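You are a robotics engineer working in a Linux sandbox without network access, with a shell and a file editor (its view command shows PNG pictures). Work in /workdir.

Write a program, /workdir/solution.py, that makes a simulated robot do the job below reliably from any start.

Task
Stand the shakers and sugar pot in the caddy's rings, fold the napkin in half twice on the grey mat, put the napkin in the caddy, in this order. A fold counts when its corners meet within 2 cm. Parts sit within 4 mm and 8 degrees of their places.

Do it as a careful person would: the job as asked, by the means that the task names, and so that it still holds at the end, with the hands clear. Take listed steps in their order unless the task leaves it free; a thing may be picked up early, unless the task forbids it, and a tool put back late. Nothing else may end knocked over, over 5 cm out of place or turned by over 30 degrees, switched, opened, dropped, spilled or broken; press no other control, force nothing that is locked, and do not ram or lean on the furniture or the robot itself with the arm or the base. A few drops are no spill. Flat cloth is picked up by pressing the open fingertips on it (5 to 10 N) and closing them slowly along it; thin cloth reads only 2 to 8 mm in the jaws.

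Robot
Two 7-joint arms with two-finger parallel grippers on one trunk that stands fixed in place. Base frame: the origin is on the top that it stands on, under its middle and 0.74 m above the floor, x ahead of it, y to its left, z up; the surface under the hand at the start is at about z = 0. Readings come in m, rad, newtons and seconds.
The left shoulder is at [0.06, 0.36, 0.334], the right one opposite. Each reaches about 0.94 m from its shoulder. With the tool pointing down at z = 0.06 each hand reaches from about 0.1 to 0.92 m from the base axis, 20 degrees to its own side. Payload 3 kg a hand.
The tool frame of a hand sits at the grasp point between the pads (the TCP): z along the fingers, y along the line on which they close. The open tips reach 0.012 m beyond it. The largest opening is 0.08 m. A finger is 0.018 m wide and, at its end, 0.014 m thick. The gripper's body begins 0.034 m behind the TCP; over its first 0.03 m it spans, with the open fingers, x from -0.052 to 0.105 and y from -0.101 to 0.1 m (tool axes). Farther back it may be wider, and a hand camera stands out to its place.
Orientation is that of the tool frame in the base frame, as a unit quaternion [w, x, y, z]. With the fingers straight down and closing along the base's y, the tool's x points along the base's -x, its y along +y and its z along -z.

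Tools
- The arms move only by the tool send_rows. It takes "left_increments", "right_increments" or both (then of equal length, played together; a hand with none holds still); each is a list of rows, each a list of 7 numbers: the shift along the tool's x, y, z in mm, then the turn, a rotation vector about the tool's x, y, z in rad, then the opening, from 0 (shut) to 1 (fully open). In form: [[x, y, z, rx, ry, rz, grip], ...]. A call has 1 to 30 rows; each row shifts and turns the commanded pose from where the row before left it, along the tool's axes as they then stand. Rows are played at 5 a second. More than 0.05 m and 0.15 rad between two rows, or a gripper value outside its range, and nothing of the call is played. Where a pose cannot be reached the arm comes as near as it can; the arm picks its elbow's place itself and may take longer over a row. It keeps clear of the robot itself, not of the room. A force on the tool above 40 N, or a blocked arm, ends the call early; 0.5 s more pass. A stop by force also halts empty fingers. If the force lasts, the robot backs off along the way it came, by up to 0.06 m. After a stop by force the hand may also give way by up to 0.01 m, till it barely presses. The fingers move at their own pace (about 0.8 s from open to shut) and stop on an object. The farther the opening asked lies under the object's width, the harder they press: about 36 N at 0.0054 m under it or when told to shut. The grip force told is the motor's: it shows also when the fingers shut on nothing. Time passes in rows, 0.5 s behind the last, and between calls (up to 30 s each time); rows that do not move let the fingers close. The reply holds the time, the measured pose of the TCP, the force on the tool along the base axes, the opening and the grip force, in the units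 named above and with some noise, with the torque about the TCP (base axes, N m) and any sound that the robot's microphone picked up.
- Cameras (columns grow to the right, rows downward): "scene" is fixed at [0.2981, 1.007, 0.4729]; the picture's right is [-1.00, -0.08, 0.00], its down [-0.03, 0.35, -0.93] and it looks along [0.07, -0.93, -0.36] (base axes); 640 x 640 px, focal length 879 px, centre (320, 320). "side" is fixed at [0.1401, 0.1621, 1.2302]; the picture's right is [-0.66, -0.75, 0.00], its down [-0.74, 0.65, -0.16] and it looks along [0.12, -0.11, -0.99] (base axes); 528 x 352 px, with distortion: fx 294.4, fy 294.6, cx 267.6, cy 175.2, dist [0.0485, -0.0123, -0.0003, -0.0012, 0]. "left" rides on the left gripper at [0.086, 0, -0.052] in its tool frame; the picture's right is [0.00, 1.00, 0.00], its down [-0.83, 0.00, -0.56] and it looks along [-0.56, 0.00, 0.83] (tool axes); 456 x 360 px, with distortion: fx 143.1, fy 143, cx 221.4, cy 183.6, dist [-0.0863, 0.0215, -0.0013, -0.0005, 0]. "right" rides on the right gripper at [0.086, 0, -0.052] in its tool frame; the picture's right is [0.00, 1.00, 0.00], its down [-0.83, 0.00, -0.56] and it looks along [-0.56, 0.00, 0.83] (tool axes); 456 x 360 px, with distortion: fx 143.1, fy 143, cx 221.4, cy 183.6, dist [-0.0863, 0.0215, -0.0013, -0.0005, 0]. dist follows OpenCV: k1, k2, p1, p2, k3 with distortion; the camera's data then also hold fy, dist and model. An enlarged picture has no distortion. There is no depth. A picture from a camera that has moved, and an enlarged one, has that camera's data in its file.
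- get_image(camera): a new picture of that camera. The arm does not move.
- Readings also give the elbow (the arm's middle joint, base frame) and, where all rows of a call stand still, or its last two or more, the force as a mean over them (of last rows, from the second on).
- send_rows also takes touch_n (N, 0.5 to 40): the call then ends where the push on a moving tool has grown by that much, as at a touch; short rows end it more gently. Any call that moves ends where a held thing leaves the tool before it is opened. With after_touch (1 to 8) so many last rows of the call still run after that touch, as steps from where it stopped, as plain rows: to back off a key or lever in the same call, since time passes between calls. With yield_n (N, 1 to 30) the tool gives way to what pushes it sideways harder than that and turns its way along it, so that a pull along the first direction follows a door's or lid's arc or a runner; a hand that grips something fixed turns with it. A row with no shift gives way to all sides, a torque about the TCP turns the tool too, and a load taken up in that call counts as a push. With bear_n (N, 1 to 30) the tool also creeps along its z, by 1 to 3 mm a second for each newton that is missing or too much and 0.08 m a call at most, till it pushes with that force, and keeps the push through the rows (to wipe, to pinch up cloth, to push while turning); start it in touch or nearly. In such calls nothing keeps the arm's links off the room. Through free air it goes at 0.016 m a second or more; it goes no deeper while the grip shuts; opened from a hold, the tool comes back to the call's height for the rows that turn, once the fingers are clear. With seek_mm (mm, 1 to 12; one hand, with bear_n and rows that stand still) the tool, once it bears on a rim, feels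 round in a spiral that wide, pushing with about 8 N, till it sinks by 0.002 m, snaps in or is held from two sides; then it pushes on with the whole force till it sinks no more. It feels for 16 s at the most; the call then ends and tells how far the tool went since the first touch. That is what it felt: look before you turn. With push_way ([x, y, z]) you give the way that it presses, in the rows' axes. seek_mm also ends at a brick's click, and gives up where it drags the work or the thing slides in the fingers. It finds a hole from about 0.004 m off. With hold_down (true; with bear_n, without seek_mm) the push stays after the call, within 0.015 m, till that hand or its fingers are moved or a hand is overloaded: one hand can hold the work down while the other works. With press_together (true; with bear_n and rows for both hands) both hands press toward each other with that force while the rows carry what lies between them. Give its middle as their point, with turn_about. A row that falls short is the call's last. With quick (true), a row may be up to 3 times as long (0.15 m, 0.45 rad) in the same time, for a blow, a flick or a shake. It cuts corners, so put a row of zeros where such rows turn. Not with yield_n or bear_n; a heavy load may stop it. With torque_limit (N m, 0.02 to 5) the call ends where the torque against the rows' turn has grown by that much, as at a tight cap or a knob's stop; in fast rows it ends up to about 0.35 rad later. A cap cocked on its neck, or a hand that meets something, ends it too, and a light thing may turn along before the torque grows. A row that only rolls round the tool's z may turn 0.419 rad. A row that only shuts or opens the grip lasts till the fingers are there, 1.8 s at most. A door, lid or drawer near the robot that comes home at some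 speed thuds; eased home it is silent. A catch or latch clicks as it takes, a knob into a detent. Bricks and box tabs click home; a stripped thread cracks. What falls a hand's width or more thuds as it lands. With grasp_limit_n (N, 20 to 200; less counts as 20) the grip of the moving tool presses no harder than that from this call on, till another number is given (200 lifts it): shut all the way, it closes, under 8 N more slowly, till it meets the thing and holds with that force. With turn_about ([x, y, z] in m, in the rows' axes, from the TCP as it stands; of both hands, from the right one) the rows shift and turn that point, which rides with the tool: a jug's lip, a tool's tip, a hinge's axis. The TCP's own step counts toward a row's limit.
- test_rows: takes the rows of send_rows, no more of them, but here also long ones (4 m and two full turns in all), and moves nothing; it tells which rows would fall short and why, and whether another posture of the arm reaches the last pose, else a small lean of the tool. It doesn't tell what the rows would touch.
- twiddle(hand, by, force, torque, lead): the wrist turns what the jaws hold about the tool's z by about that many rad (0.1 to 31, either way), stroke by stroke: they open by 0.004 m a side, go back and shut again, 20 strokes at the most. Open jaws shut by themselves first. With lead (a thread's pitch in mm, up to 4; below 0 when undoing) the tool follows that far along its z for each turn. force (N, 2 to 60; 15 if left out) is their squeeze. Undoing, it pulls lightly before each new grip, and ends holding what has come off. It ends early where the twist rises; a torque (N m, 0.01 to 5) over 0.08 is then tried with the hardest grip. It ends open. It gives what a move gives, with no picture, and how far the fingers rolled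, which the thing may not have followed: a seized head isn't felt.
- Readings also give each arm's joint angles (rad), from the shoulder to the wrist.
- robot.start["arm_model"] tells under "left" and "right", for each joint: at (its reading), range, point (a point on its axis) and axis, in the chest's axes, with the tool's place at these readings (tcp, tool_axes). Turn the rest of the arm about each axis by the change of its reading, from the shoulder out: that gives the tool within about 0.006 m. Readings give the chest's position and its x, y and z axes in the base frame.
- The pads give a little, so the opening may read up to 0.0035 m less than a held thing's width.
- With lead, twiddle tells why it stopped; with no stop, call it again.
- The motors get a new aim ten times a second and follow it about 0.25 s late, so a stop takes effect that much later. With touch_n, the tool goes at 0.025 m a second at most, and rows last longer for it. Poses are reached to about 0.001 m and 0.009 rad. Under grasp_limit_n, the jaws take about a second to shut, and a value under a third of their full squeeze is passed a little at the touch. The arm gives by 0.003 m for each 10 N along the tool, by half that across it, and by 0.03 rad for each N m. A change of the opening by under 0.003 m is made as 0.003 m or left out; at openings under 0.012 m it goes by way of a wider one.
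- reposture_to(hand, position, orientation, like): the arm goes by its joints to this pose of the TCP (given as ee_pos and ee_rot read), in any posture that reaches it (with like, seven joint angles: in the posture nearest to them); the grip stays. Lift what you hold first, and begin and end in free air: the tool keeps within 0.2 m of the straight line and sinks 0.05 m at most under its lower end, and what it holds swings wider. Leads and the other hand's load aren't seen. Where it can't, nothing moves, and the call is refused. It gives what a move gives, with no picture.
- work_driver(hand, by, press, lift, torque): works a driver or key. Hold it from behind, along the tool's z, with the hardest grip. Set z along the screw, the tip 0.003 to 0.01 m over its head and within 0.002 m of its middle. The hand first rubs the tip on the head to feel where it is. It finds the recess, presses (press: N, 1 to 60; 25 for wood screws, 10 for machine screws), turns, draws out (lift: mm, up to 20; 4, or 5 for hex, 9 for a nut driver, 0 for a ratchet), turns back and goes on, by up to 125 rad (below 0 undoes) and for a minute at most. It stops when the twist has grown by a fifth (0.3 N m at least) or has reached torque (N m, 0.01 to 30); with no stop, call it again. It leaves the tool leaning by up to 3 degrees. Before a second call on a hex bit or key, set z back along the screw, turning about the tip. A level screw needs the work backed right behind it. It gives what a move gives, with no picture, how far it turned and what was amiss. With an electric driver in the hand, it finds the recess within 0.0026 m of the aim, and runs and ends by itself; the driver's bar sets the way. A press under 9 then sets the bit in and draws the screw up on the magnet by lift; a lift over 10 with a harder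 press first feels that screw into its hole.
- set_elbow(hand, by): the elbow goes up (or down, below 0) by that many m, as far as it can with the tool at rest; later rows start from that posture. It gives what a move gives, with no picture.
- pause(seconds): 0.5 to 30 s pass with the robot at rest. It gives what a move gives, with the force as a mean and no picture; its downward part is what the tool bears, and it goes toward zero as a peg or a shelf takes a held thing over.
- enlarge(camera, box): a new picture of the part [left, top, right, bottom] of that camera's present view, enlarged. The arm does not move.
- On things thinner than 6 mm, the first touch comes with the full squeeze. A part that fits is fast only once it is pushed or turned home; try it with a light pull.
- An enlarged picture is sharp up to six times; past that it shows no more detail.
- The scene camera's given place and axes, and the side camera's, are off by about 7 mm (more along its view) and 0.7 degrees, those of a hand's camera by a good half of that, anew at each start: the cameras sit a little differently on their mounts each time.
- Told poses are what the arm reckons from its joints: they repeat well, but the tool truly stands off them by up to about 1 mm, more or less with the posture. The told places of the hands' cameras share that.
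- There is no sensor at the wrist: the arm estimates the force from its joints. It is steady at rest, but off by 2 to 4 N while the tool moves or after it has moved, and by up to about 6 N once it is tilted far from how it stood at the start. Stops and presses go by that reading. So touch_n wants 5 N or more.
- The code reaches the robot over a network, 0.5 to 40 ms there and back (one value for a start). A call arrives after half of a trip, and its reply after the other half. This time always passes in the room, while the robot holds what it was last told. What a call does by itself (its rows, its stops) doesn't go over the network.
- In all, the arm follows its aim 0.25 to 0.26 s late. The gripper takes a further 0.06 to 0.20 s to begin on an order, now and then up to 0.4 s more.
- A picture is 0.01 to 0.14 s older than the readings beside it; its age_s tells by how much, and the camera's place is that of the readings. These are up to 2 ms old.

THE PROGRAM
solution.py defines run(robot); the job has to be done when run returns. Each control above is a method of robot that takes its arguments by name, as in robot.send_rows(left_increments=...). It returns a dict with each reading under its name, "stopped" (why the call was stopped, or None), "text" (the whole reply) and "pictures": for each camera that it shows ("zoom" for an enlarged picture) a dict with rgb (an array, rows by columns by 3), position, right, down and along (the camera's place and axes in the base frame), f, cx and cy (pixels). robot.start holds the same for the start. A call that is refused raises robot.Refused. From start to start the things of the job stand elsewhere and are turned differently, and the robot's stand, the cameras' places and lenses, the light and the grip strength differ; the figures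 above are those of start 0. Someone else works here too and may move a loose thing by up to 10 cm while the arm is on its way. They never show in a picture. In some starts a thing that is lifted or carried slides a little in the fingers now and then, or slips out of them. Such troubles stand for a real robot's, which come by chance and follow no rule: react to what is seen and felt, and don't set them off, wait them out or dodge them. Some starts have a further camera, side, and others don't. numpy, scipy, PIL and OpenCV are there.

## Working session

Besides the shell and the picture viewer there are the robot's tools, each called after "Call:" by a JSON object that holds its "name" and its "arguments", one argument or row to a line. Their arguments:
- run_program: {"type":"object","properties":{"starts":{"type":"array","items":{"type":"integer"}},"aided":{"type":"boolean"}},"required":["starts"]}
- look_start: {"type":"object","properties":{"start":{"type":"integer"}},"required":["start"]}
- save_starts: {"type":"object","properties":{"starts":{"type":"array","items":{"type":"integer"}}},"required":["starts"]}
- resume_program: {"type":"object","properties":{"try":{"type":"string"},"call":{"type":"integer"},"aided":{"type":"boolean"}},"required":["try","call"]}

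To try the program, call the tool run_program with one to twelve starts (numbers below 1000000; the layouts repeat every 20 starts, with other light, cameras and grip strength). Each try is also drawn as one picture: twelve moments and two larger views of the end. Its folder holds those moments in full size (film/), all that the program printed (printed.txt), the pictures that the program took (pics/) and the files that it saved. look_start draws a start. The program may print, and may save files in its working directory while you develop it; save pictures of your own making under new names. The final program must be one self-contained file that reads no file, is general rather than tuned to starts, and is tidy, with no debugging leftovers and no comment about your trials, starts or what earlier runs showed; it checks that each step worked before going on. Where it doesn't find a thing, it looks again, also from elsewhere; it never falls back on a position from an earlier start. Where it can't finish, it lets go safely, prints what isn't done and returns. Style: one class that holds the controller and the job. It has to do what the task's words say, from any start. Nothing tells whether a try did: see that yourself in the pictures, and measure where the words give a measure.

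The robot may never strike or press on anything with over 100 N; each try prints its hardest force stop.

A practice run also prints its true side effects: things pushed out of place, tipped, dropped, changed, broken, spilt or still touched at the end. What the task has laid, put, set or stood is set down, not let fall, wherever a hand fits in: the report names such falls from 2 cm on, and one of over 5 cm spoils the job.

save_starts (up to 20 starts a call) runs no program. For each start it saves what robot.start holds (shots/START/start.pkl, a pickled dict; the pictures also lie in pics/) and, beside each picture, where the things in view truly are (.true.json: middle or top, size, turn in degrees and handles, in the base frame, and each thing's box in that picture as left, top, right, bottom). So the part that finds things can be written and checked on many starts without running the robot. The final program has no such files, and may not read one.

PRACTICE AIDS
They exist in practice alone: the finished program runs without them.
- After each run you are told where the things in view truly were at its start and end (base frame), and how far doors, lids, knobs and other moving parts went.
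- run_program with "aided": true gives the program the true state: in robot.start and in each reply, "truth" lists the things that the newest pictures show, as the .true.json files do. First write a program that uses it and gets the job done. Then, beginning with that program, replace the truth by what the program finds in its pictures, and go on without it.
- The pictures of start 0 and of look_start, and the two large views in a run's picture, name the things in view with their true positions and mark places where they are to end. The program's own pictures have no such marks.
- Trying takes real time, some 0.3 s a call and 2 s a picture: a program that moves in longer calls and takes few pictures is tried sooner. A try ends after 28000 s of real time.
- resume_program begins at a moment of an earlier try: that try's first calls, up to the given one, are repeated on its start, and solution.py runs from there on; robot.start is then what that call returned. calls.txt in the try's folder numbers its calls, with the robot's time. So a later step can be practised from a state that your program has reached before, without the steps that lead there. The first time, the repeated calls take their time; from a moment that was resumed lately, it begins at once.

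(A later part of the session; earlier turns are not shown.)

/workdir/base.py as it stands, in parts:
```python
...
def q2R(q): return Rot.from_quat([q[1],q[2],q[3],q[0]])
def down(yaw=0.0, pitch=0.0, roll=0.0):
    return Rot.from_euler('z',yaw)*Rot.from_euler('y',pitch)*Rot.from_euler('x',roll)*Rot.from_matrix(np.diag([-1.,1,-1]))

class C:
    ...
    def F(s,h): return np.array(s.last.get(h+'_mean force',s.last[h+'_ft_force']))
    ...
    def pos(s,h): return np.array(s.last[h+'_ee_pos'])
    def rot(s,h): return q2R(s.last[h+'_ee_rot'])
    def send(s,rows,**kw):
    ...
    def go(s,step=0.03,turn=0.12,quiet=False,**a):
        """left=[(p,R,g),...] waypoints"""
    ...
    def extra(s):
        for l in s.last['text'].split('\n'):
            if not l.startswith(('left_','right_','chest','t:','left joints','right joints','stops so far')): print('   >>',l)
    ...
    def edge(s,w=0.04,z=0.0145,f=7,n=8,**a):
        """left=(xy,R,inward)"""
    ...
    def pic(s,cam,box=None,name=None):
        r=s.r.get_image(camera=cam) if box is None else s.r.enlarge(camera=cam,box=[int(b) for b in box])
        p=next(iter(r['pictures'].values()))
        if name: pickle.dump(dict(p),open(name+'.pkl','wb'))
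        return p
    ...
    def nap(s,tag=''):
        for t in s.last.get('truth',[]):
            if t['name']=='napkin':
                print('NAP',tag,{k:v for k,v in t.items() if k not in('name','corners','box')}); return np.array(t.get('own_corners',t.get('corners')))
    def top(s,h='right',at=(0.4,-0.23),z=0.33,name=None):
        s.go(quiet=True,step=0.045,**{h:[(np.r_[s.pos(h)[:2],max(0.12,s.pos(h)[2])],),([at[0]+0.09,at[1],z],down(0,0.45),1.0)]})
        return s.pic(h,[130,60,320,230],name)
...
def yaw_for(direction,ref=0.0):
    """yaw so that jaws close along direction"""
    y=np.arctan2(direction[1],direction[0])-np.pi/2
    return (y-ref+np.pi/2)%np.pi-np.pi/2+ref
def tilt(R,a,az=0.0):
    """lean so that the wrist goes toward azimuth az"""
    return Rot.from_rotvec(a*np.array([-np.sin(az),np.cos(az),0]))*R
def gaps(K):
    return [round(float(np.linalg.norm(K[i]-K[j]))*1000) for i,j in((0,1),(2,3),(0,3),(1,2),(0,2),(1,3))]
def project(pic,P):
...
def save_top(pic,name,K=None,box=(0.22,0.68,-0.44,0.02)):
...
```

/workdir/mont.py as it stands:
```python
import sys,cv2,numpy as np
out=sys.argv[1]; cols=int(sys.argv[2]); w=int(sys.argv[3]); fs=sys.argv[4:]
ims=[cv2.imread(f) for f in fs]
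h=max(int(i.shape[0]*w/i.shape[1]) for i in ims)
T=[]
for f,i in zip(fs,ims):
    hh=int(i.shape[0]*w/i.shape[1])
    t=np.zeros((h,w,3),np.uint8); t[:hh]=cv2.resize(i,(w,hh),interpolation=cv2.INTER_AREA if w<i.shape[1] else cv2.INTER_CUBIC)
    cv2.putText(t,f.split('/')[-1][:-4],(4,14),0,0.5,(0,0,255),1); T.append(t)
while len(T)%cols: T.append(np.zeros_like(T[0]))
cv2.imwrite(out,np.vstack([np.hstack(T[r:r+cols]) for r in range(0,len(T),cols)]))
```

View /workdir/v/m.png

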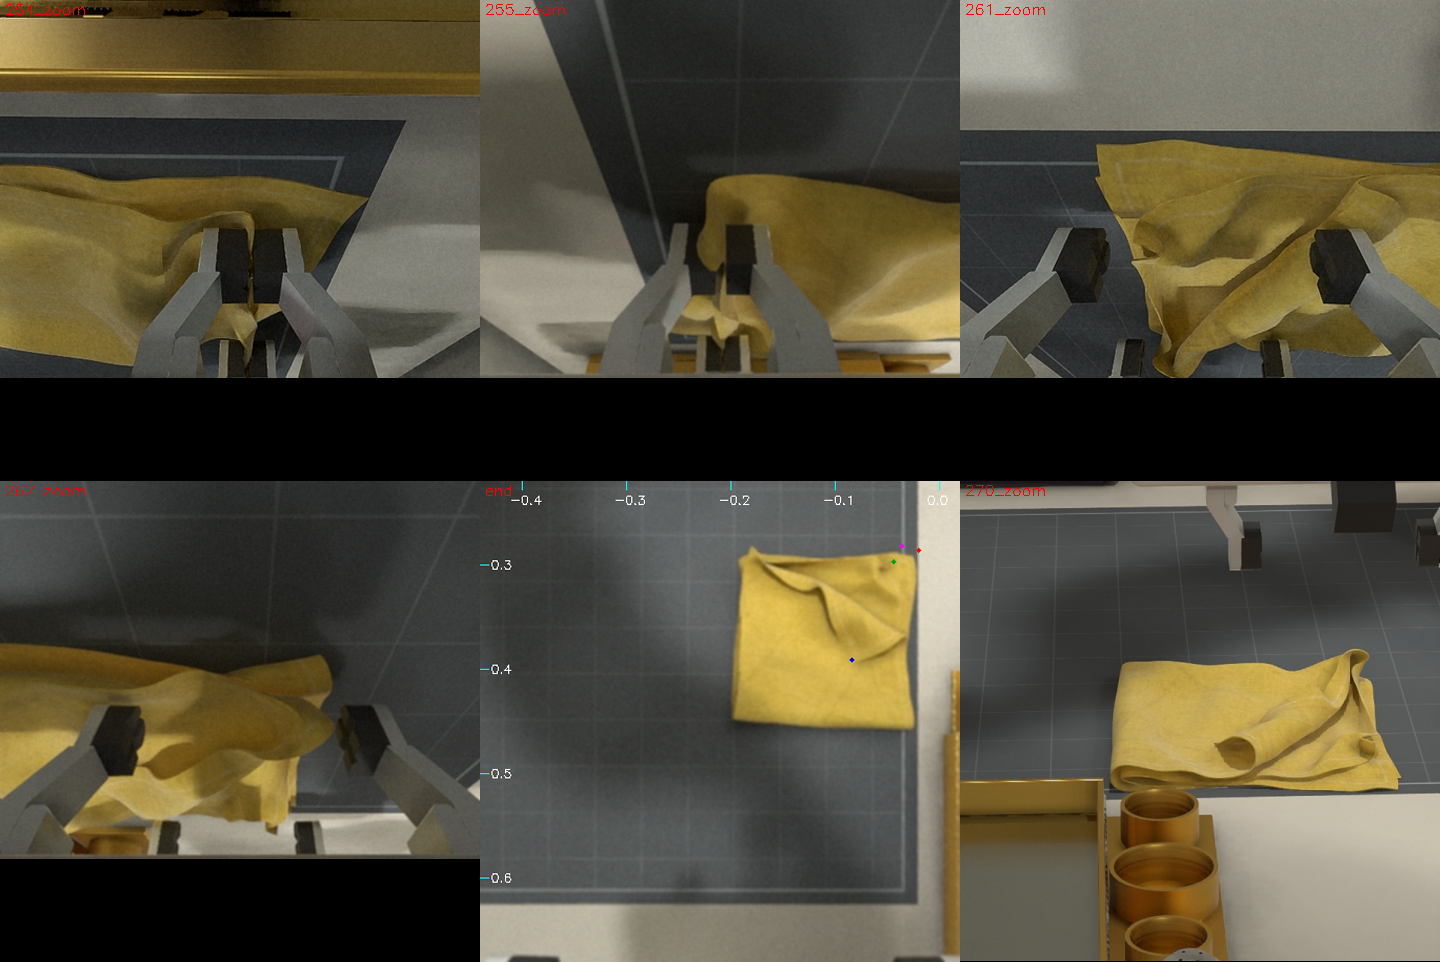

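```bash
cd /workdir && cat > e.py <<'EOF'
def run(robot):
    c=C(robot); d=np.pi/2
    w=0.05; ins=0.03; g=w/0.08
    P={'left':np.array([0.619-ins+w/2,-0.04-0.016]),'right':np.array([0.622-ins+w/2,-0.203+0.016])}
    R={'left':tilt(tilt(down(-d),0.08,d),-0.04,0),'right':tilt(tilt(down(d),0.08,-d),0.04,0)}
    R['left']=tilt(tilt(down(-d),0.08,d),0.04,0)
    c.go(quiet=True,**{h:[(np.r_[P[h],0.1],R[h],g),(np.r_[P[h],0.02],)] for h in H})
    c.go(quiet=True,step=0.003,**{h:(np.r_[P[h],0.016],) for h in H})
    n=5
    for k in range(n):
        c.send({h:[[0]*6+[g*(1-k/n)]]*(3 if k==0 else 1)+[list(R[h].inv().apply([-1,0,0])*w*500/n)+[0,0,0,g*(1-(k+1)/n)]] for h in H},bear_n=7,hold_down=True)
        print(k,[(c.pos(h),c.F(h),c.last[h+'_grip_width']) for h in H])
        for h in H: c.pic(h,[160,165,280,260])
    c.extra(); c.last=robot.pause(seconds=0.5); c.nap()
EOF
cat base.py e.py > solution.py
```

```text
(no output)
```

Call:
{"name": "resume_program", "arguments": {
  "try": "012_start1",
  "call": 208,
  "aided": true
}}

```text
start 1: the program ran to its end; ended at 353 s after 18 calls; force stops 0; side effects: spring napkin is still touched; picture: runs/014_start1/film.png
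truly, at the start (base frame, m): shaker middle [0.232, 0.28, 0.037], turned 112.0 degrees; shaker middle [0.421, 0.312, 0.037], turned 122.0 degrees; sugar pot middle [0.34, 0.346, 0.037], turned 117.0 degrees; napkin middle [0.276, 0.108, 0.014], its own corners [[0.219, 0.187, 0.001], [0.19, 0.031, 0.001], [0.351, 0.022, 0.001], [0.353, 0.205, 0.001]], 30% lying open; grey mat top [0.4, -0.285, 0.0], turned 90.0 degrees; caddy top [0.575, 0.125, 0.005], turned 90.0 degrees; caddy middle [0.544, 0.125, 0.013], turned 90.0 degrees
truly, at the end (base frame, m): shaker middle [0.232, 0.28, 0.037], turned 112.0 degrees; shaker middle [0.421, 0.312, 0.037], turned 122.0 degrees; sugar pot middle [0.34, 0.346, 0.037], turned 117.0 degrees; napkin middle [0.457, -0.112, 0.003], its own corners [[0.297, -0.02, 0.001], [0.592, -0.06, 0.015], [0.594, -0.042, 0.0], [0.289, -0.033, 0.002]], 47% lying open; grey mat top [0.4, -0.285, 0.0], turned 90.0 degrees; caddy top [0.575, 0.125, 0.005], turned 90.0 degrees; caddy middle [0.544, 0.125, 0.013], turned 90.0 degrees
0 [(array([ 0.6115, -0.0565,  0.014 ]), array([ 5.1, -1.9,  4.9]), 0.0407), (array([ 0.6134, -0.186 ,  0.0141]), array([ 2.9, -0.6,  4.8]), 0.0409)]
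1 [(array([ 0.6054, -0.0572,  0.0142]), array([ 5.8, -1.7,  6.7]), 0.0298), (array([ 0.6083, -0.1861,  0.0137]), array([ 3.2, -0.9,  5.1]), 0.0302)]
2 [(array([ 0.6006, -0.0573,  0.0141]), array([ 2.6, -1.8,  5.1]), 0.0197), (array([ 0.603 , -0.1856,  0.0137]), array([3.2, 0.6, 8.1]), 0.0202)]
3 [(array([ 0.5961, -0.0576,  0.0144]), array([ 4.4, -1.3,  6.9]), 0.0097), (array([ 0.5974, -0.1857,  0.014 ]), array([ 1.7, -0.1,  7.2]), 0.0102)]
4 [(array([ 0.5911, -0.0572,  0.0145]), array([ 2.6, -0.2,  6.3]), 0.002), (array([ 0.5918, -0.186 ,  0.0141]), array([ 2.2, -0.4,  7. ]), 0.0036)]
NAP  {'centre': [0.457, -0.112, 0.003], 'top_z': 0.018, 'own_corners': [[0.297, -0.02, 0.001], [0.592, -0.06, 0.015], [0.594, -0.042, 0.0], [0.289, -0.033, 0.002]], 'lies_open': 0.47}
```

```bash
cd /workdir && R=$(ls -d runs/* | tail -1); F=$(ls $R/pics/*zoom.png | tail -10); python mont.py v/m.png 5 320 $(echo "$F" | sed -n '1~2p') $(echo "$F" | sed -n '2~2p')
```

```text
(no output)
```

View /workdir/v/m.png

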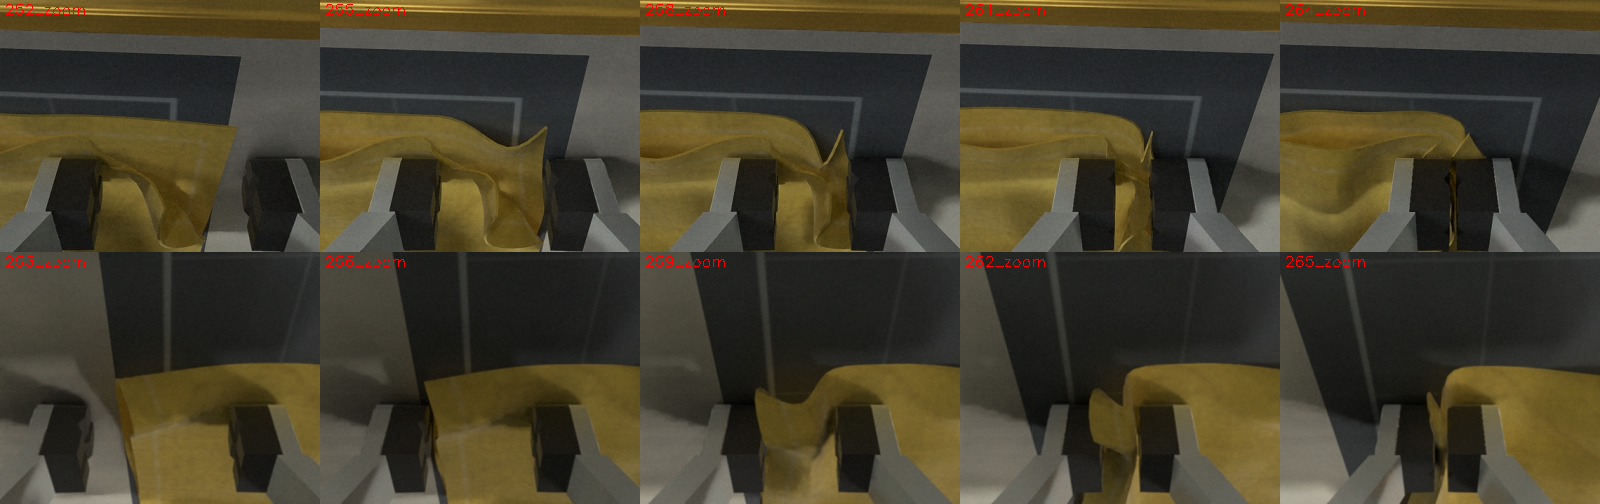

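```bash
cd /workdir && cat >> base.py <<'EOF'
def unit(v): v=np.array(v,float); return v/np.linalg.norm(v)
def truthK(c,tag):
    c.pic('side'); c.last=c.r.pause(seconds=0.5)
    for t in c.last.get('truth',[]):
        if t['name']=='napkin':
            K=np.array(t['own_corners']); print('  K',tag,(K*1000).round().astype(int).tolist(),'open',t['lies_open'],'top',t['top_z'],'gaps',gaps(K)); return K
def release(c,B,R,u,z,room=0.055):
    g=(room+0.012)/0.08
    c.go(quiet=True,**{h:[(None,None,0.1),(None,None,0.3),(np.r_[B[h]+u*(room-g*0.04),z],None,g),(None,),(None,)] for h in B})
    c.go(quiet=True,step=0.015,**{h:(np.r_[B[h]+u*(room-g*0.04),0.07],) for h in B})
def iron(c,A,B,R,z):
    c.go(quiet=True,**{h:[(np.r_[A[h],0.06],R[h],0),(None,),(None,),(np.r_[A[h],z+0.01],)] for h in B})
    c.go(quiet=True,step=0.008,**{h:[(np.r_[A[h],z],),(np.r_[B[h],z],)] for h in B}); print('iron F',[c.F(h) for h in B])
    c.go(quiet=True,**{h:(np.r_[B[h],0.07],) for h in B})
def fold(c,E,T,R,u,layers,ins=0.03,w=0.05):
    """E: edge points to take, T: where they go, u: direction"""
    c.go(quiet=True,**{h:(np.r_[E[h]+u*(ins-w/2),0.1],R[h],w/0.08) for h in H})
    c.edge(w=w,z=0.016,**{h:(E[h]+u*(ins-w/2),tilt(R[h],0.02*layers,np.arctan2(-u[1],-u[0])),u) for h in H})
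    truthK(c,'held')
    z=0.0135+0.002*layers*2+0.003
    A={h:c.pos(h)[:2] for h in H}; B={h:T[h]-u*(ins+0.004) for h in H}
    c.go(quiet=True,step=0.012,**{h:[(np.r_[A[h]+(B[h]-A[h])*t,zz],R[h]) for t,zz in((0.02,0.03),(0.35,0.115),(0.65,0.115),(0.95,0.04),(1,z))] for h in H})
    truthK(c,'laid')
    release(c,B,R,u,z); truthK(c,'free')
    for h in H: c.pic(h,[150,110,290,220])
    iron(c,{h:B[h]-u*0.03 for h in H},{h:T[h] for h in H},R,z-0.003); K=truthK(c,'ironed')
    for h in H: c.pic(h,[150,110,290,220])
    return K
EOF
cat > e.py <<'EOF'
def run(robot):
    c=C(robot); d=np.pi/2
    K=truthK(c,'start')[:,:2]; s=0.016
    c.go(quiet=True,right=([0.58,-0.36,0.1],down(0),0.5))
    c.go(quiet=True,left=([0.3,0.0,0.2],down(0),0.5))
    x=np.array([1.,0]); y=np.array([0,1.])
    K=fold(c,{'left':K[0]+x*s,'right':K[1]-x*s},{'left':K[3]+x*s,'right':K[2]-x*s},{h:down(0) for h in H},y,1)
    c.go(quiet=True,left=([0.35,0.25,0.25],))
    p=c.top(at=(0.45,-0.2)); save_top(p,'end',truthK(c,'f1'))
EOF
cat base.py e.py > solution.py
```

```text
(no output)
```

Call:
{"name": "resume_program", "arguments": {
  "try": "009_start1",
  "call": 189,
  "aided": true
}}

```text
start 1: the program ran to its end; ended at 355 s after 33 calls; force stops 0; side effects: none; picture: runs/015_start1/film.png
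truly, at the start (base frame, m): shaker middle [0.232, 0.28, 0.037], turned 112.0 degrees; shaker middle [0.421, 0.312, 0.037], turned 122.0 degrees; sugar pot middle [0.34, 0.346, 0.037], turned 117.0 degrees; napkin middle [0.276, 0.108, 0.014], its own corners [[0.219, 0.187, 0.001], [0.19, 0.031, 0.001], [0.351, 0.022, 0.001], [0.353, 0.205, 0.001]], 30% lying open; grey mat top [0.4, -0.285, 0.0], turned 90.0 degrees; caddy top [0.575, 0.125, 0.005], turned 90.0 degrees; caddy middle [0.544, 0.125, 0.013], turned 90.0 degrees
truly, at the end (base frame, m): shaker middle [0.232, 0.28, 0.037], turned 112.0 degrees; shaker middle [0.421, 0.312, 0.037], turned 122.0 degrees; sugar pot middle [0.34, 0.346, 0.037], turned 117.0 degrees; napkin middle [0.456, -0.116, 0.002], its own corners [[0.294, -0.024, 0.012], [0.619, -0.043, 0.002], [0.622, -0.037, 0.001], [0.286, -0.037, 0.003]], 50% lying open; grey mat top [0.4, -0.285, 0.0], turned 90.0 degrees; caddy top [0.575, 0.125, 0.005], turned 90.0 degrees; caddy middle [0.544, 0.125, 0.013], turned 90.0 degrees
  K start [[275, -368, 1], [600, -374, 1], [622, -39, 1], [284, -38, 5]] open 0.98 top 0.008 gaps [325, 338, 330, 336, 478, 461]
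edge left [ 0.2909 -0.3396  0.0132] [ 2.3 -4.4  8.6] 0.0019 None
edge right [ 0.5844 -0.3463  0.0135] [ 0.4 -1.6  7.7] 0.0022 None
  K held [[277, -337, 6], [595, -345, 24], [622, -40, 1], [285, -42, 6]] open 0.94 top 0.024 gaps [319, 337, 295, 307, 455, 434]
  K laid [[287, -72, 8], [616, -71, 22], [621, -38, 1], [290, -35, 7]] open 0.5 top 0.022 gaps [329, 331, 37, 39, 336, 328]
  K free [[291, -31, 14], [614, -46, 6], [622, -37, 1], [287, -37, 6]] open 0.5 top 0.015 gaps [323, 335, 11, 13, 331, 327]
iron F [array([ 2.2, -1.6, -0.3]), array([-0.4, -0.5, -1.2])]
  K ironed [[294, -24, 12], [619, -43, 2], [622, -37, 1], [286, -37, 3]] open 0.5 top 0.015 gaps [326, 336, 18, 7, 328, 333]
  K f1 [[294, -24, 12], [619, -43, 2], [622, -37, 1], [286, -37, 3]] open 0.5 top 0.015 gaps [326, 336, 18, 7, 328, 333]
```

```bash
cd /workdir && R=$(ls -d runs/* | tail -1); python mont.py v/m.png 5 320 $(ls $R/pics/*zoom.png | tail -5 | head -4) $R/end.png; tail -2 $R/calls.txt
```

```text
221 353.7 s get_image
222 354.7 s pause
```

View /workdir/v/m.png

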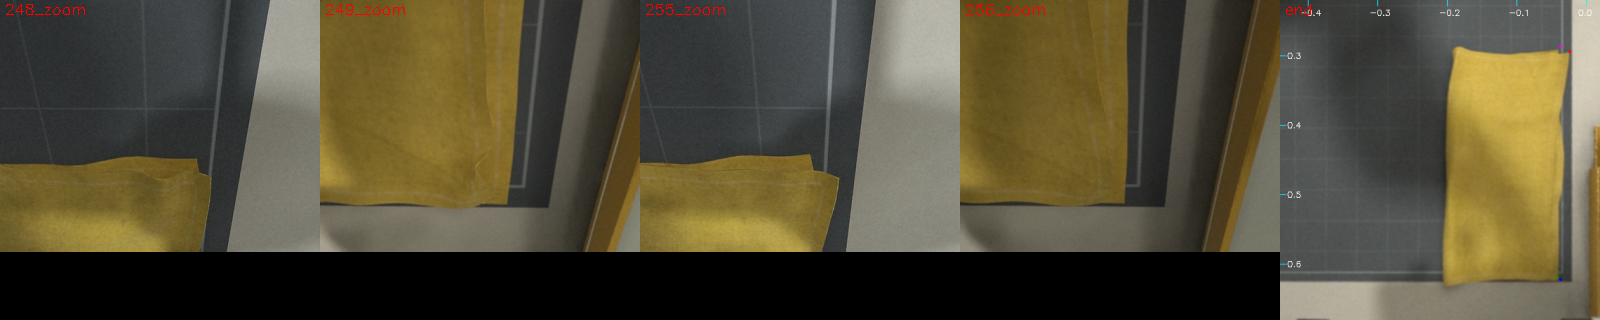

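```bash
cd /workdir && cat >> base.py <<'EOF'
def slide(c,h,p,v,R,f,z=0.018):
    c.go(quiet=True,**{h:[(np.r_[p,0.06],R,0),(None,),(np.r_[p,z+0.004],)]})
    c.send({h:[[0]*7]*2}); f0=c.F(h)[2]
    for k in range(16):
        c.send({h:[list(R.inv().apply([0,0,-1.]))+[0]*4,[0]*7,[0]*7]})
        if c.F(h)[2]-f0>f: break
    print('slide z',c.pos(h)[2],c.cmd[h][0][2],'F',c.F(h)[2]-f0,f0)
    c.go(quiet=True,step=0.004,**{h:(c.cmd[h][0]+np.r_[v,0],)})
    c.go(quiet=True,**{h:(c.cmd[h][0]+[0,0,0.04],)})
EOF
cat > e.py <<'EOF'
def run(robot):
    c=C(robot); d=np.pi/2; R=down(0)
    K=truthK(c,'start')[:,:2]
    slide(c,'right',K[1]+[-0.02,-0.02],np.array([0,0.012]),R,1.5); K=truthK(c,'+y12')[:,:2]
    slide(c,'right',K[1]+[-0.02,-0.025],np.array([0,-0.012]),R,1.5); K=truthK(c,'-y12')[:,:2]
    slide(c,'right',K[1]+[-0.02,-0.02],np.array([0,0.012]),R,5); K=truthK(c,'+y12 5N')[:,:2]
    c.go(quiet=True,right=([0.55,-0.25,0.2],))
    slide(c,'left',K[0]+[0.018,-0.025],np.array([-0.008,-0.012]),R,2); K=truthK(c,'-8,-12')[:,:2]
EOF
cat base.py e.py > solution.py
```

```text
(no output)
```

Call:
{"name": "resume_program", "arguments": {
  "try": "015_start1",
  "call": 222,
  "aided": true
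}}

```text
start 1: the program ran to its end; ended at 418 s after 58 calls; force stops 0; side effects: none; picture: runs/016_start1/film.png
truly, at the start (base frame, m): shaker middle [0.232, 0.28, 0.037], turned 112.0 degrees; shaker middle [0.421, 0.312, 0.037], turned 122.0 degrees; sugar pot middle [0.34, 0.346, 0.037], turned 117.0 degrees; napkin middle [0.276, 0.108, 0.014], its own corners [[0.219, 0.187, 0.001], [0.19, 0.031, 0.001], [0.351, 0.022, 0.001], [0.353, 0.205, 0.001]], 30% lying open; grey mat top [0.4, -0.285, 0.0], turned 90.0 degrees; caddy top [0.575, 0.125, 0.005], turned 90.0 degrees; caddy middle [0.544, 0.125, 0.013], turned 90.0 degrees
truly, at the end (base frame, m): shaker middle [0.232, 0.28, 0.037], turned 112.0 degrees; shaker middle [0.421, 0.312, 0.037], turned 122.0 degrees; sugar pot middle [0.34, 0.346, 0.037], turned 117.0 degrees; napkin middle [0.455, -0.119, 0.002], its own corners [[0.285, -0.035, 0.009], [0.617, -0.04, 0.002], [0.62, -0.033, 0.001], [0.279, -0.05, 0.003]], 51% lying open; grey mat top [0.4, -0.285, 0.0], turned 90.0 degrees; caddy top [0.575, 0.125, 0.005], turned 90.0 degrees; caddy middle [0.544, 0.125, 0.013], turned 90.0 degrees
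  K start [[294, -24, 12], [619, -43, 2], [622, -37, 1], [286, -37, 3]] open 0.5 top 0.015 gaps [326, 336, 18, 7, 328, 333]
slide z 0.0184 0.018999999999999895 F 1.5999999999999999 0.09
  K +y12 [[294, -24, 12], [619, -43, 2], [622, -37, 1], [286, -37, 3]] open 0.5 top 0.015 gaps [326, 336, 18, 7, 328, 333]
slide z 0.0142 0.012999999999999987 F 4.08 0.12
  K -y12 [[294, -24, 11], [621, -53, 2], [624, -47, 1], [287, -37, 4]] open 0.51 top 0.015 gaps [328, 337, 16, 7, 331, 334]
slide z 0.0141 0.011999999999999986 F 5.04 0.64
  K +y12 5N [[293, -25, 12], [622, -42, 2], [624, -36, 1], [286, -37, 3]] open 0.5 top 0.015 gaps [330, 338, 17, 6, 331, 336]
slide z 0.0142 0.01299999999999996 F 2.9099999999999997 1.27
  K -8,-12 [[285, -35, 9], [617, -40, 2], [620, -33, 1], [279, -50, 3]] open 0.51 top 0.015 gaps [332, 341, 17, 8, 335, 338]
```

```bash
cd /workdir
cat > e.py <<'EOF'
def tK(c):
    c.last=c.r.pause(seconds=0.5)
    for t in c.last.get('truth',[]):
        if t['name']=='napkin': return np.array(t['own_corners'])
def run(robot):
    c=C(robot); d=np.pi/2; h='right'; c.pic('side')
    c.go(quiet=True,left=([0.4,0.3,0.25],down()))
    for n,ins in enumerate([0.03,0.03,0.018,0.018,0.024,0.024,0.036,0.036,0.042,0.042,0.012,0.012]):
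        K=tK(c); i,j,k=(1,2,0) if n%2==0 else (2,1,3)
        u=unit(K[j,:2]-K[i,:2]); v=unit(K[k,:2]-K[i,:2]); L=np.linalg.norm(K[j]-K[i])
        R=down(yaw_for(u)); w=max(0.04,ins+0.015); E=K[i,:2]+v*0.013
        c.go(quiet=True,right=(np.r_[E,0.07],R,w/.08))
        c.edge(w=w,z=0.0155,right=(E+u*(ins-w/2),tilt(R,0.02,np.arctan2(-u[1],-u[0])),u))
        p0=c.pos(h); out=0.04 if n%2==0 else 0.03
        c.go(quiet=True,step=0.01,right=(np.r_[p0[:2]-u*(out+ins*0.5),0.02],R)); K2=tK(c); p=c.pos(h)
        D=(K2[j,:2]-p[:2])@u
        c.pic(h,[175,165,265,245])
        c.go(quiet=True,right=[(None,None,0.3),(None,None,1),(None,),(None,),(np.r_[p[:2],0.07],)]); K3=tK(c)
        print('ins %.0f pinned %.1f L %.1f D %.1f flap %.1f cornerz-tip %.1f  land %.1f z %.0f far moved %.1f'%(ins*1e3,(p0[:2]-K[i,:2])@u*1e3,L*1e3,D*1e3,(0.34-D)*1e3,(K2[i,2]-p[2]+.012)*1e3,(p[:2]-K3[i,:2])@u*1e3,K3[i,2]*1e3,(K3[j,:2]-K2[j,:2])@u*1e3))
EOF
cat base.py e.py > solution.py
```

```text
(no output)
```

Call:
{"name": "resume_program", "arguments": {
  "try": "009_start1",
  "call": 189,
  "aided": true
}}

```text
start 1: the program ran to its end; ended at 501 s after 134 calls; force stops 15, the hardest at 40 N; side effects: none; picture: runs/017_start1/film.png
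truly, at the start (base frame, m): shaker middle [0.232, 0.28, 0.037], turned 112.0 degrees; shaker middle [0.421, 0.312, 0.037], turned 122.0 degrees; sugar pot middle [0.34, 0.346, 0.037], turned 117.0 degrees; napkin middle [0.276, 0.108, 0.014], its own corners [[0.219, 0.187, 0.001], [0.19, 0.031, 0.001], [0.351, 0.022, 0.001], [0.353, 0.205, 0.001]], 30% lying open; grey mat top [0.4, -0.285, 0.0], turned 90.0 degrees; caddy top [0.575, 0.125, 0.005], turned 90.0 degrees; caddy middle [0.544, 0.125, 0.013], turned 90.0 degrees
truly, at the end (base frame, m): shaker middle [0.232, 0.28, 0.037], turned 112.0 degrees; shaker middle [0.421, 0.312, 0.037], turned 122.0 degrees; sugar pot middle [0.34, 0.346, 0.037], turned 117.0 degrees; napkin middle [0.539, -0.326, 0.002], its own corners [[0.313, -0.412, 0.001], [0.609, -0.531, 0.008], [0.749, -0.249, -0.001], [0.447, -0.113, 0.006]], 97% lying open; grey mat top [0.4, -0.285, 0.0], turned 90.0 degrees; caddy top [0.575, 0.125, 0.005], turned 90.0 degrees; caddy middle [0.544, 0.125, 0.013], turned 90.0 degrees; folded purple t-shirt middle [0.552, -0.701, 0.01], turned -90.0 degrees; folded purple t-shirt middle [0.548, -0.706, 0.031], turned -88.0 degrees; folded purple t-shirt middle [0.539, -0.711, 0.052], turned -88.0 degrees
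edge right [ 0.5898 -0.3455  0.0135] [-0.3 -3.1  7.9] 0.002 None
ins 30 pinned 28.0 L 335.7 D 308.5 flap 31.5 cornerz-tip 12.1  land 18.4 z 12 far moved -0.9
edge right [ 0.64   -0.122   0.0135] [1.3 2.  6.5] 0.0018 None
ins 30 pinned 31.0 L 329.7 D 301.7 flap 38.3 cornerz-tip -1.2  land 22.5 z 1 far moved 0.0
edge right [ 0.6147 -0.3652  0.0135] [ 1.  -2.3  6.3] 0.0016 None
ins 18 pinned 17.9 L 326.1 D 321.2 flap 18.8 cornerz-tip 11.8  land 6.9 z 13 far moved 0.0
edge right [ 0.671  -0.1136  0.0135] [-0.1  1.   7. ] 0.0 None
ins 18 pinned 20.0 L 329.5 D 345.2 flap -5.2 cornerz-tip -7.0  land -26.5 z 1 far moved 0.0
edge right [ 0.6174 -0.3935  0.0132] [ 0.5 -1.   8.4] 0.0035 None
ins 24 pinned 23.5 L 318.9 D 304.0 flap 36.0 cornerz-tip 20.5  land 14.9 z 19 far moved 0.0
edge right [ 0.6925 -0.1731  0.0135] [-0.2  1.6  7.7] 0.0018 None
ins 24 pinned 25.2 L 322.4 D 298.7 flap 41.3 cornerz-tip -0.9  land 19.0 z 1 far moved 0.0
edge right [ 0.6363 -0.4     0.0134] [ 0.5 -0.7  6.7] 0.0022 None
ins 36 pinned 34.5 L 319.4 D 288.4 flap 51.6 cornerz-tip 15.6  land 29.3 z 9 far moved 0.0
edge right [ 0.6896 -0.2651  0.0459] [ 0.9 -0.8  0.5] 0.0 None
ins 36 pinned 90.6 L 320.0 D 261.1 flap 78.9 cornerz-tip -19.4  land 58.8 z 1 far moved 0.0
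edge right [ 0.6308 -0.445   0.0136] [-1.  -1.   8.2] 0.0022 None
ins 42 pinned 41.2 L 320.0 D 285.5 flap 54.5 cornerz-tip 13.4  land 25.9 z 9 far moved 0.0
edge right [ 0.6881 -0.3376  0.049 ] [-0.5  0.4 -0.3] 0.0 None
ins 42 pinned 107.1 L 313.2 D 225.5 flap 114.5 cornerz-tip -32.7  land 87.5 z -1 far moved 0.0
edge right [ 0.604  -0.5164  0.0232] [-1.1 -1.7  7.2] 0.0 None
ins 12 pinned 10.9 L 313.2 D 348.1 flap -8.1 cornerz-tip -2.5  land -33.2 z 8 far moved 0.0
edge right [ 0.6847 -0.3441  0.0399] [ 0.2  1.9 -0.2] 0.0 None
ins 12 pinned 113.8 L 315.0 D 222.1 flap 117.9 cornerz-tip -19.5  land 92.8 z -1 far moved 0.0
```

```bash
cd /workdir && R=$(ls -d runs/* | tail -1); python mont.py v/m.png 6 260 $(ls $R/pics/*zoom.png | tail -12)
```

```text
(no output)
```

View /workdir/v/m.png

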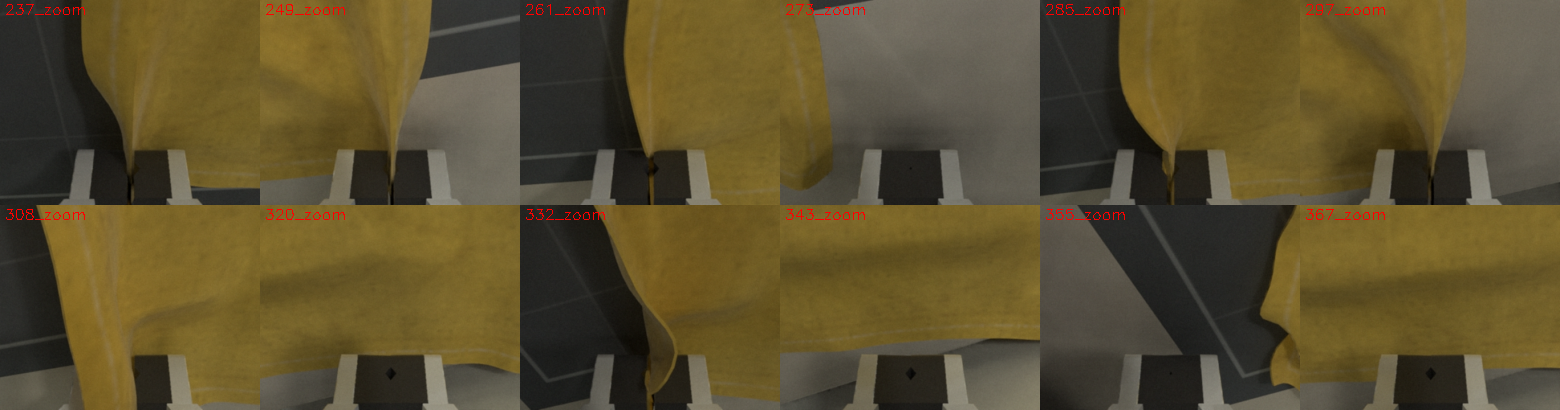

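```bash
cd /workdir
python - <<'EOF'
import json,numpy as np,pickle
for s in range(20):
    T={}
    for c in('scene','side','left','right'):
        try: 
            for t in json.load(open(f'/workdir/shots/{s}/pics/000_{c}.true.json'))['things']:
                if t['name'] in('shaker','sugar pot'): T[tuple(t['centre'])]=t
        except FileNotFoundError: pass
    S=pickle.load(open(f'/workdir/shots/{s}/start.pkl','rb'))
    print(s,' '.join('%s(%.3f,%.3f) L%.2f R%.2f'%(t['name'][1],*t['centre'][:2],np.hypot(t['centre'][0]-.06,t['centre'][1]-.36),np.hypot(t['centre'][0]-.06,t['centre'][1]+.36)) for t in T.values()),np.round(S['left_ee_pos'],2),np.round(S['right_ee_pos'],2),np.round(S['chest position'],3))
EOF
python mont.py v/m.png 3 520 shots/0/pics/000_left.png shots/0/pics/000_right.png shots/0/pics/000_side.png
```

```text
0 h(0.137,0.210) L0.17 R0.58 h(0.464,0.287) L0.41 R0.76 u(0.249,0.316) L0.19 R0.70 [0.44 0.49 0.29] [0.56 0.07 0.29] [ 0.    -0.     0.334]
1 h(0.232,0.280) L0.19 R0.66 h(0.421,0.312) L0.36 R0.76 u(0.340,0.346) L0.28 R0.76 [0.41 0.55 0.32] [0.56 0.07 0.3 ] [-0.     0.     0.334]
2 h(0.093,0.122) L0.24 R0.48 h(0.362,0.236) L0.33 R0.67 u(0.284,0.255) L0.25 R0.65 [0.42 0.53 0.34] [ 0.6  -0.01  0.26] [0.    0.    0.334]
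3 h(0.132,0.166) L0.21 R0.53 h(0.346,0.255) L0.30 R0.68 u(0.369,0.358) L0.31 R0.78 [0.42 0.52 0.34] [0.55 0.07 0.33] [-0.     0.     0.334]
4 h(0.144,0.210) L0.17 R0.58 h(0.272,0.238) L0.24 R0.63 u(0.324,0.335) L0.27 R0.74 [0.46 0.49 0.35] [0.59 0.06 0.25] [ 0.    -0.     0.334]
5 h(0.239,0.242) L0.21 R0.63 h(0.349,0.246) L0.31 R0.67 u(0.331,0.344) L0.27 R0.75 [0.35 0.48 0.29] [0.61 0.   0.34] [ 0.    -0.     0.334]
6 h(0.125,0.162) L0.21 R0.53 h(0.314,0.233) L0.28 R0.65 u(0.402,0.348) L0.34 R0.79 [0.4  0.51 0.25] [0.59 0.03 0.34] [0.    0.    0.334]
7 h(0.125,0.198) L0.17 R0.56 h(0.417,0.291) L0.36 R0.74 u(0.284,0.267) L0.24 R0.67 [0.48 0.47 0.29] [0.57 0.02 0.25] [-0.    -0.     0.334]
8 h(0.129,0.158) L0.21 R0.52 h(0.294,0.255) L0.26 R0.66 u(0.411,0.356) L0.35 R0.80 [0.46 0.49 0.3 ] [ 0.48 -0.01  0.33] [-0.    -0.     0.334]
9 h(0.170,0.244) L0.16 R0.61 h(0.234,0.257) L0.20 R0.64 u(0.266,0.326) L0.21 R0.72 [0.47 0.48 0.29] [0.57 0.   0.32] [ 0.    -0.     0.334]
10 h(0.123,0.161) L0.21 R0.52 h(0.363,0.246) L0.32 R0.68 u(0.377,0.341) L0.32 R0.77 [0.47 0.45 0.25] [0.53 0.04 0.34] [-0.     0.     0.334]
11 h(0.244,0.311) L0.19 R0.70 h(0.311,0.247) L0.28 R0.66 u(0.321,0.332) L0.26 R0.74 [0.46 0.49 0.31] [0.58 0.03 0.27] [ 0.    -0.     0.334]
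12 h(0.131,0.253) L0.13 R0.62 h(0.294,0.264) L0.25 R0.67 u(0.385,0.342) L0.33 R0.77 [0.39 0.55 0.25] [0.61 0.03 0.29] [0.    0.    0.334]
13 h(0.132,0.218) L0.16 R0.58 h(0.311,0.205) L0.30 R0.62 u(0.240,0.234) L0.22 R0.62 [0.51 0.43 0.25] [0.48 0.04 0.25] [ 0.    -0.     0.334]
14 h(0.303,0.297) L0.25 R0.70 h(0.454,0.289) L0.40 R0.76 u(0.379,0.351) L0.32 R0.78 [0.45 0.43 0.34] [ 0.62 -0.01  0.25] [0.    0.    0.334]
15 h(0.272,0.299) L0.22 R0.69 h(0.355,0.269) L0.31 R0.69 u(0.363,0.353) L0.30 R0.77 [0.48 0.47 0.31] [0.53 0.03 0.29] [-0.    -0.     0.334]
16 h(0.283,0.231) L0.26 R0.63 h(0.336,0.282) L0.29 R0.70 u(0.380,0.358) L0.32 R0.79 [0.39 0.54 0.25] [0.48 0.06 0.25] [-0.    -0.     0.334]
17 h(0.285,0.312) L0.23 R0.71 h(0.307,0.252) L0.27 R0.66 u(0.408,0.340) L0.35 R0.78 [0.45 0.5  0.33] [0.56 0.   0.33] [-0.     0.     0.334]
18 h(0.084,0.174) L0.19 R0.53 h(0.333,0.239) L0.30 R0.66 u(0.330,0.323) L0.27 R0.73 [0.45 0.5  0.32] [0.59 0.07 0.32] [-0.     0.     0.334]
19 h(0.257,0.330) L0.20 R0.72 h(0.253,0.260) L0.22 R0.65 u(0.366,0.325) L0.31 R0.75 [0.41 0.52 0.33] [0.61 0.09 0.32] [-0.    -0.     0.334]
```

View /workdir/v/m.png

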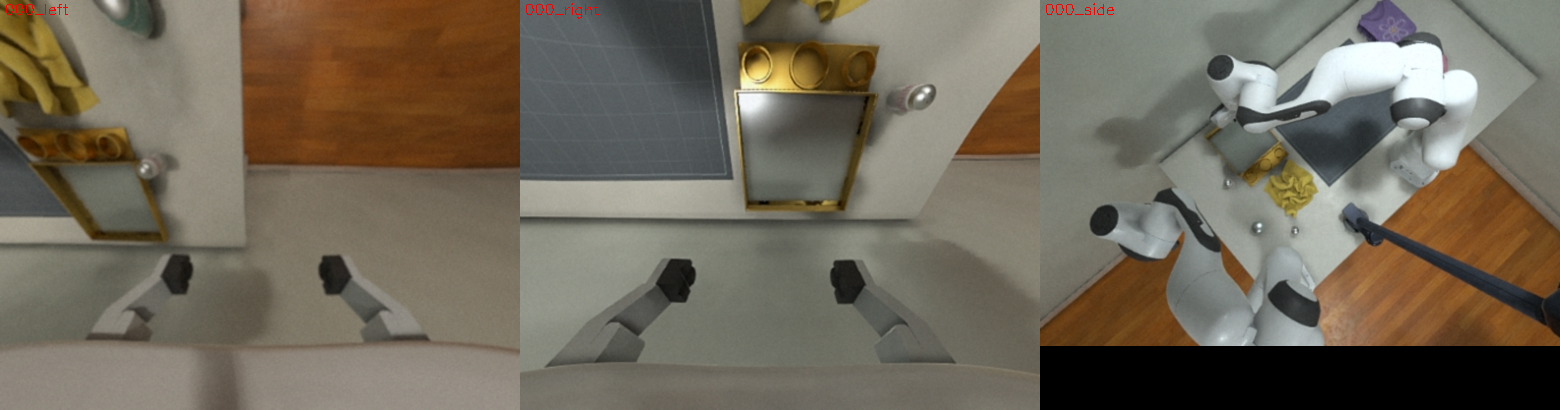

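```bash
cd /workdir && cat >> base.py <<'EOF'
def campose(c,h):
    p0=c.r.start['pictures'][h]; R0=q2R(c.r.start[h+'_ee_rot']); t0=np.array(c.r.start[h+'_ee_pos'])
    D=c.rot(h)*R0.inv(); q=dict(p0)
    q['position']=c.pos(h)+D.apply(p0['position']-t0)
    for k in('right','down','along'): q[k]=D.apply(p0[k])
    return q
def view(c,h,lo,hi,name):
    P=np.array([[x,y,z] for x in np.linspace(lo[0],hi[0],3) for y in np.linspace(lo[1],hi[1],3) for z in(lo[2],hi[2])])
    q=campose(c,h); uv=project(q,P); Hh,Ww=q['rgb'].shape[:2]
    a=np.clip(uv.min(0),0,[Ww-20,Hh-20]); b=np.clip(uv.max(0),a+20,[Ww,Hh])
    r=c.r.enlarge(camera=h,box=[int(v) for v in(*a,*b)]); p=dict(r['pictures']['zoom']); p['truth']=r.get('truth'); p['hand']=h; p['ee']=(c.pos(h),c.rot(h).as_matrix())
    pickle.dump(p,open(name+'.pkl','wb')); return p
EOF
cat > e.py <<'EOF'
def run(robot):
    c=C(robot); d=np.pi/2; r,l='right','left'; t=time.time()
    T={tuple(t['centre']):t for t in robot.start['truth'] if t['name'] in('shaker','sugar pot')}
    c.go(quiet=True,step=0.045,left=([0.42,0.56,0.3],down(0)),right=([0.5,0.1,0.32],down(0,0.3)))
    view(c,r,(0.3,-0.1,0),(0.75,0.32,0.03),'caddy0')
    c.go(step=0.045,right=([0.38,0.2,0.32],down(0,0.45))); view(c,r,(0.0,0.0,0),(0.55,0.46,0.08),'survey0')
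    c.go(step=0.045,right=([0.42,0.08,0.3],down(0,0.6))); view(c,r,(0.0,0.0,0),(0.55,0.46,0.08),'survey1')
    c.go(step=0.045,right=([0.48,0.12,0.16],down(0,0.3))); view(c,r,(0.36,0.0,0),(0.48,0.25,0.03),'rings0')
    for i,(p,t) in enumerate(T.items()):
        p=np.array(p); az=np.arctan2(p[1]+.36,p[0]-.06)
        if np.hypot(p[0]-.06,p[1]-.36)<0.17: continue
        c.go(quiet=True,step=0.045,right=([p[0],p[1],0.15],down(az,-0.15))); view(c,r,p-[.07,.07,.037],p+[.07,.07,.037],'thing%d'%i)
    c.go(step=0.045,right=[([0.4,0.0,0.25],down(0,0.2)),([0.55,-0.15,0.33],down(0,0.45))]); view(c,r,(0.08,-0.63,0),(0.7,0.02,0.0),'mat0')
    c.go(step=0.045,right=([0.5,-0.4,0.3],down(0,0.45))); view(c,r,(0.08,-0.63,0),(0.7,0.02,0.0),'mat1')
    c.go(step=0.045,right=([0.45,-0.2,0.33],down(d,0.45))); view(c,r,(0.08,-0.63,0),(0.7,0.02,0.0),'mat2')
    c.go(step=0.045,right=([0.45,-0.55,0.3],down(0,0)))
    c.go(step=0.045,left=([0.42,-0.15,0.33],down(-d,0.3))); view(c,l,(0.08,-0.63,0),(0.7,0.02,0.0),'mat3')
    c.go(step=0.045,left=([0.42,-0.05,0.33],down(0,0.3))); view(c,l,(0.08,-0.63,0),(0.7,0.02,0.0),'mat4')
EOF
cat base.py e.py > solution.py
```

```text
(no output)
```

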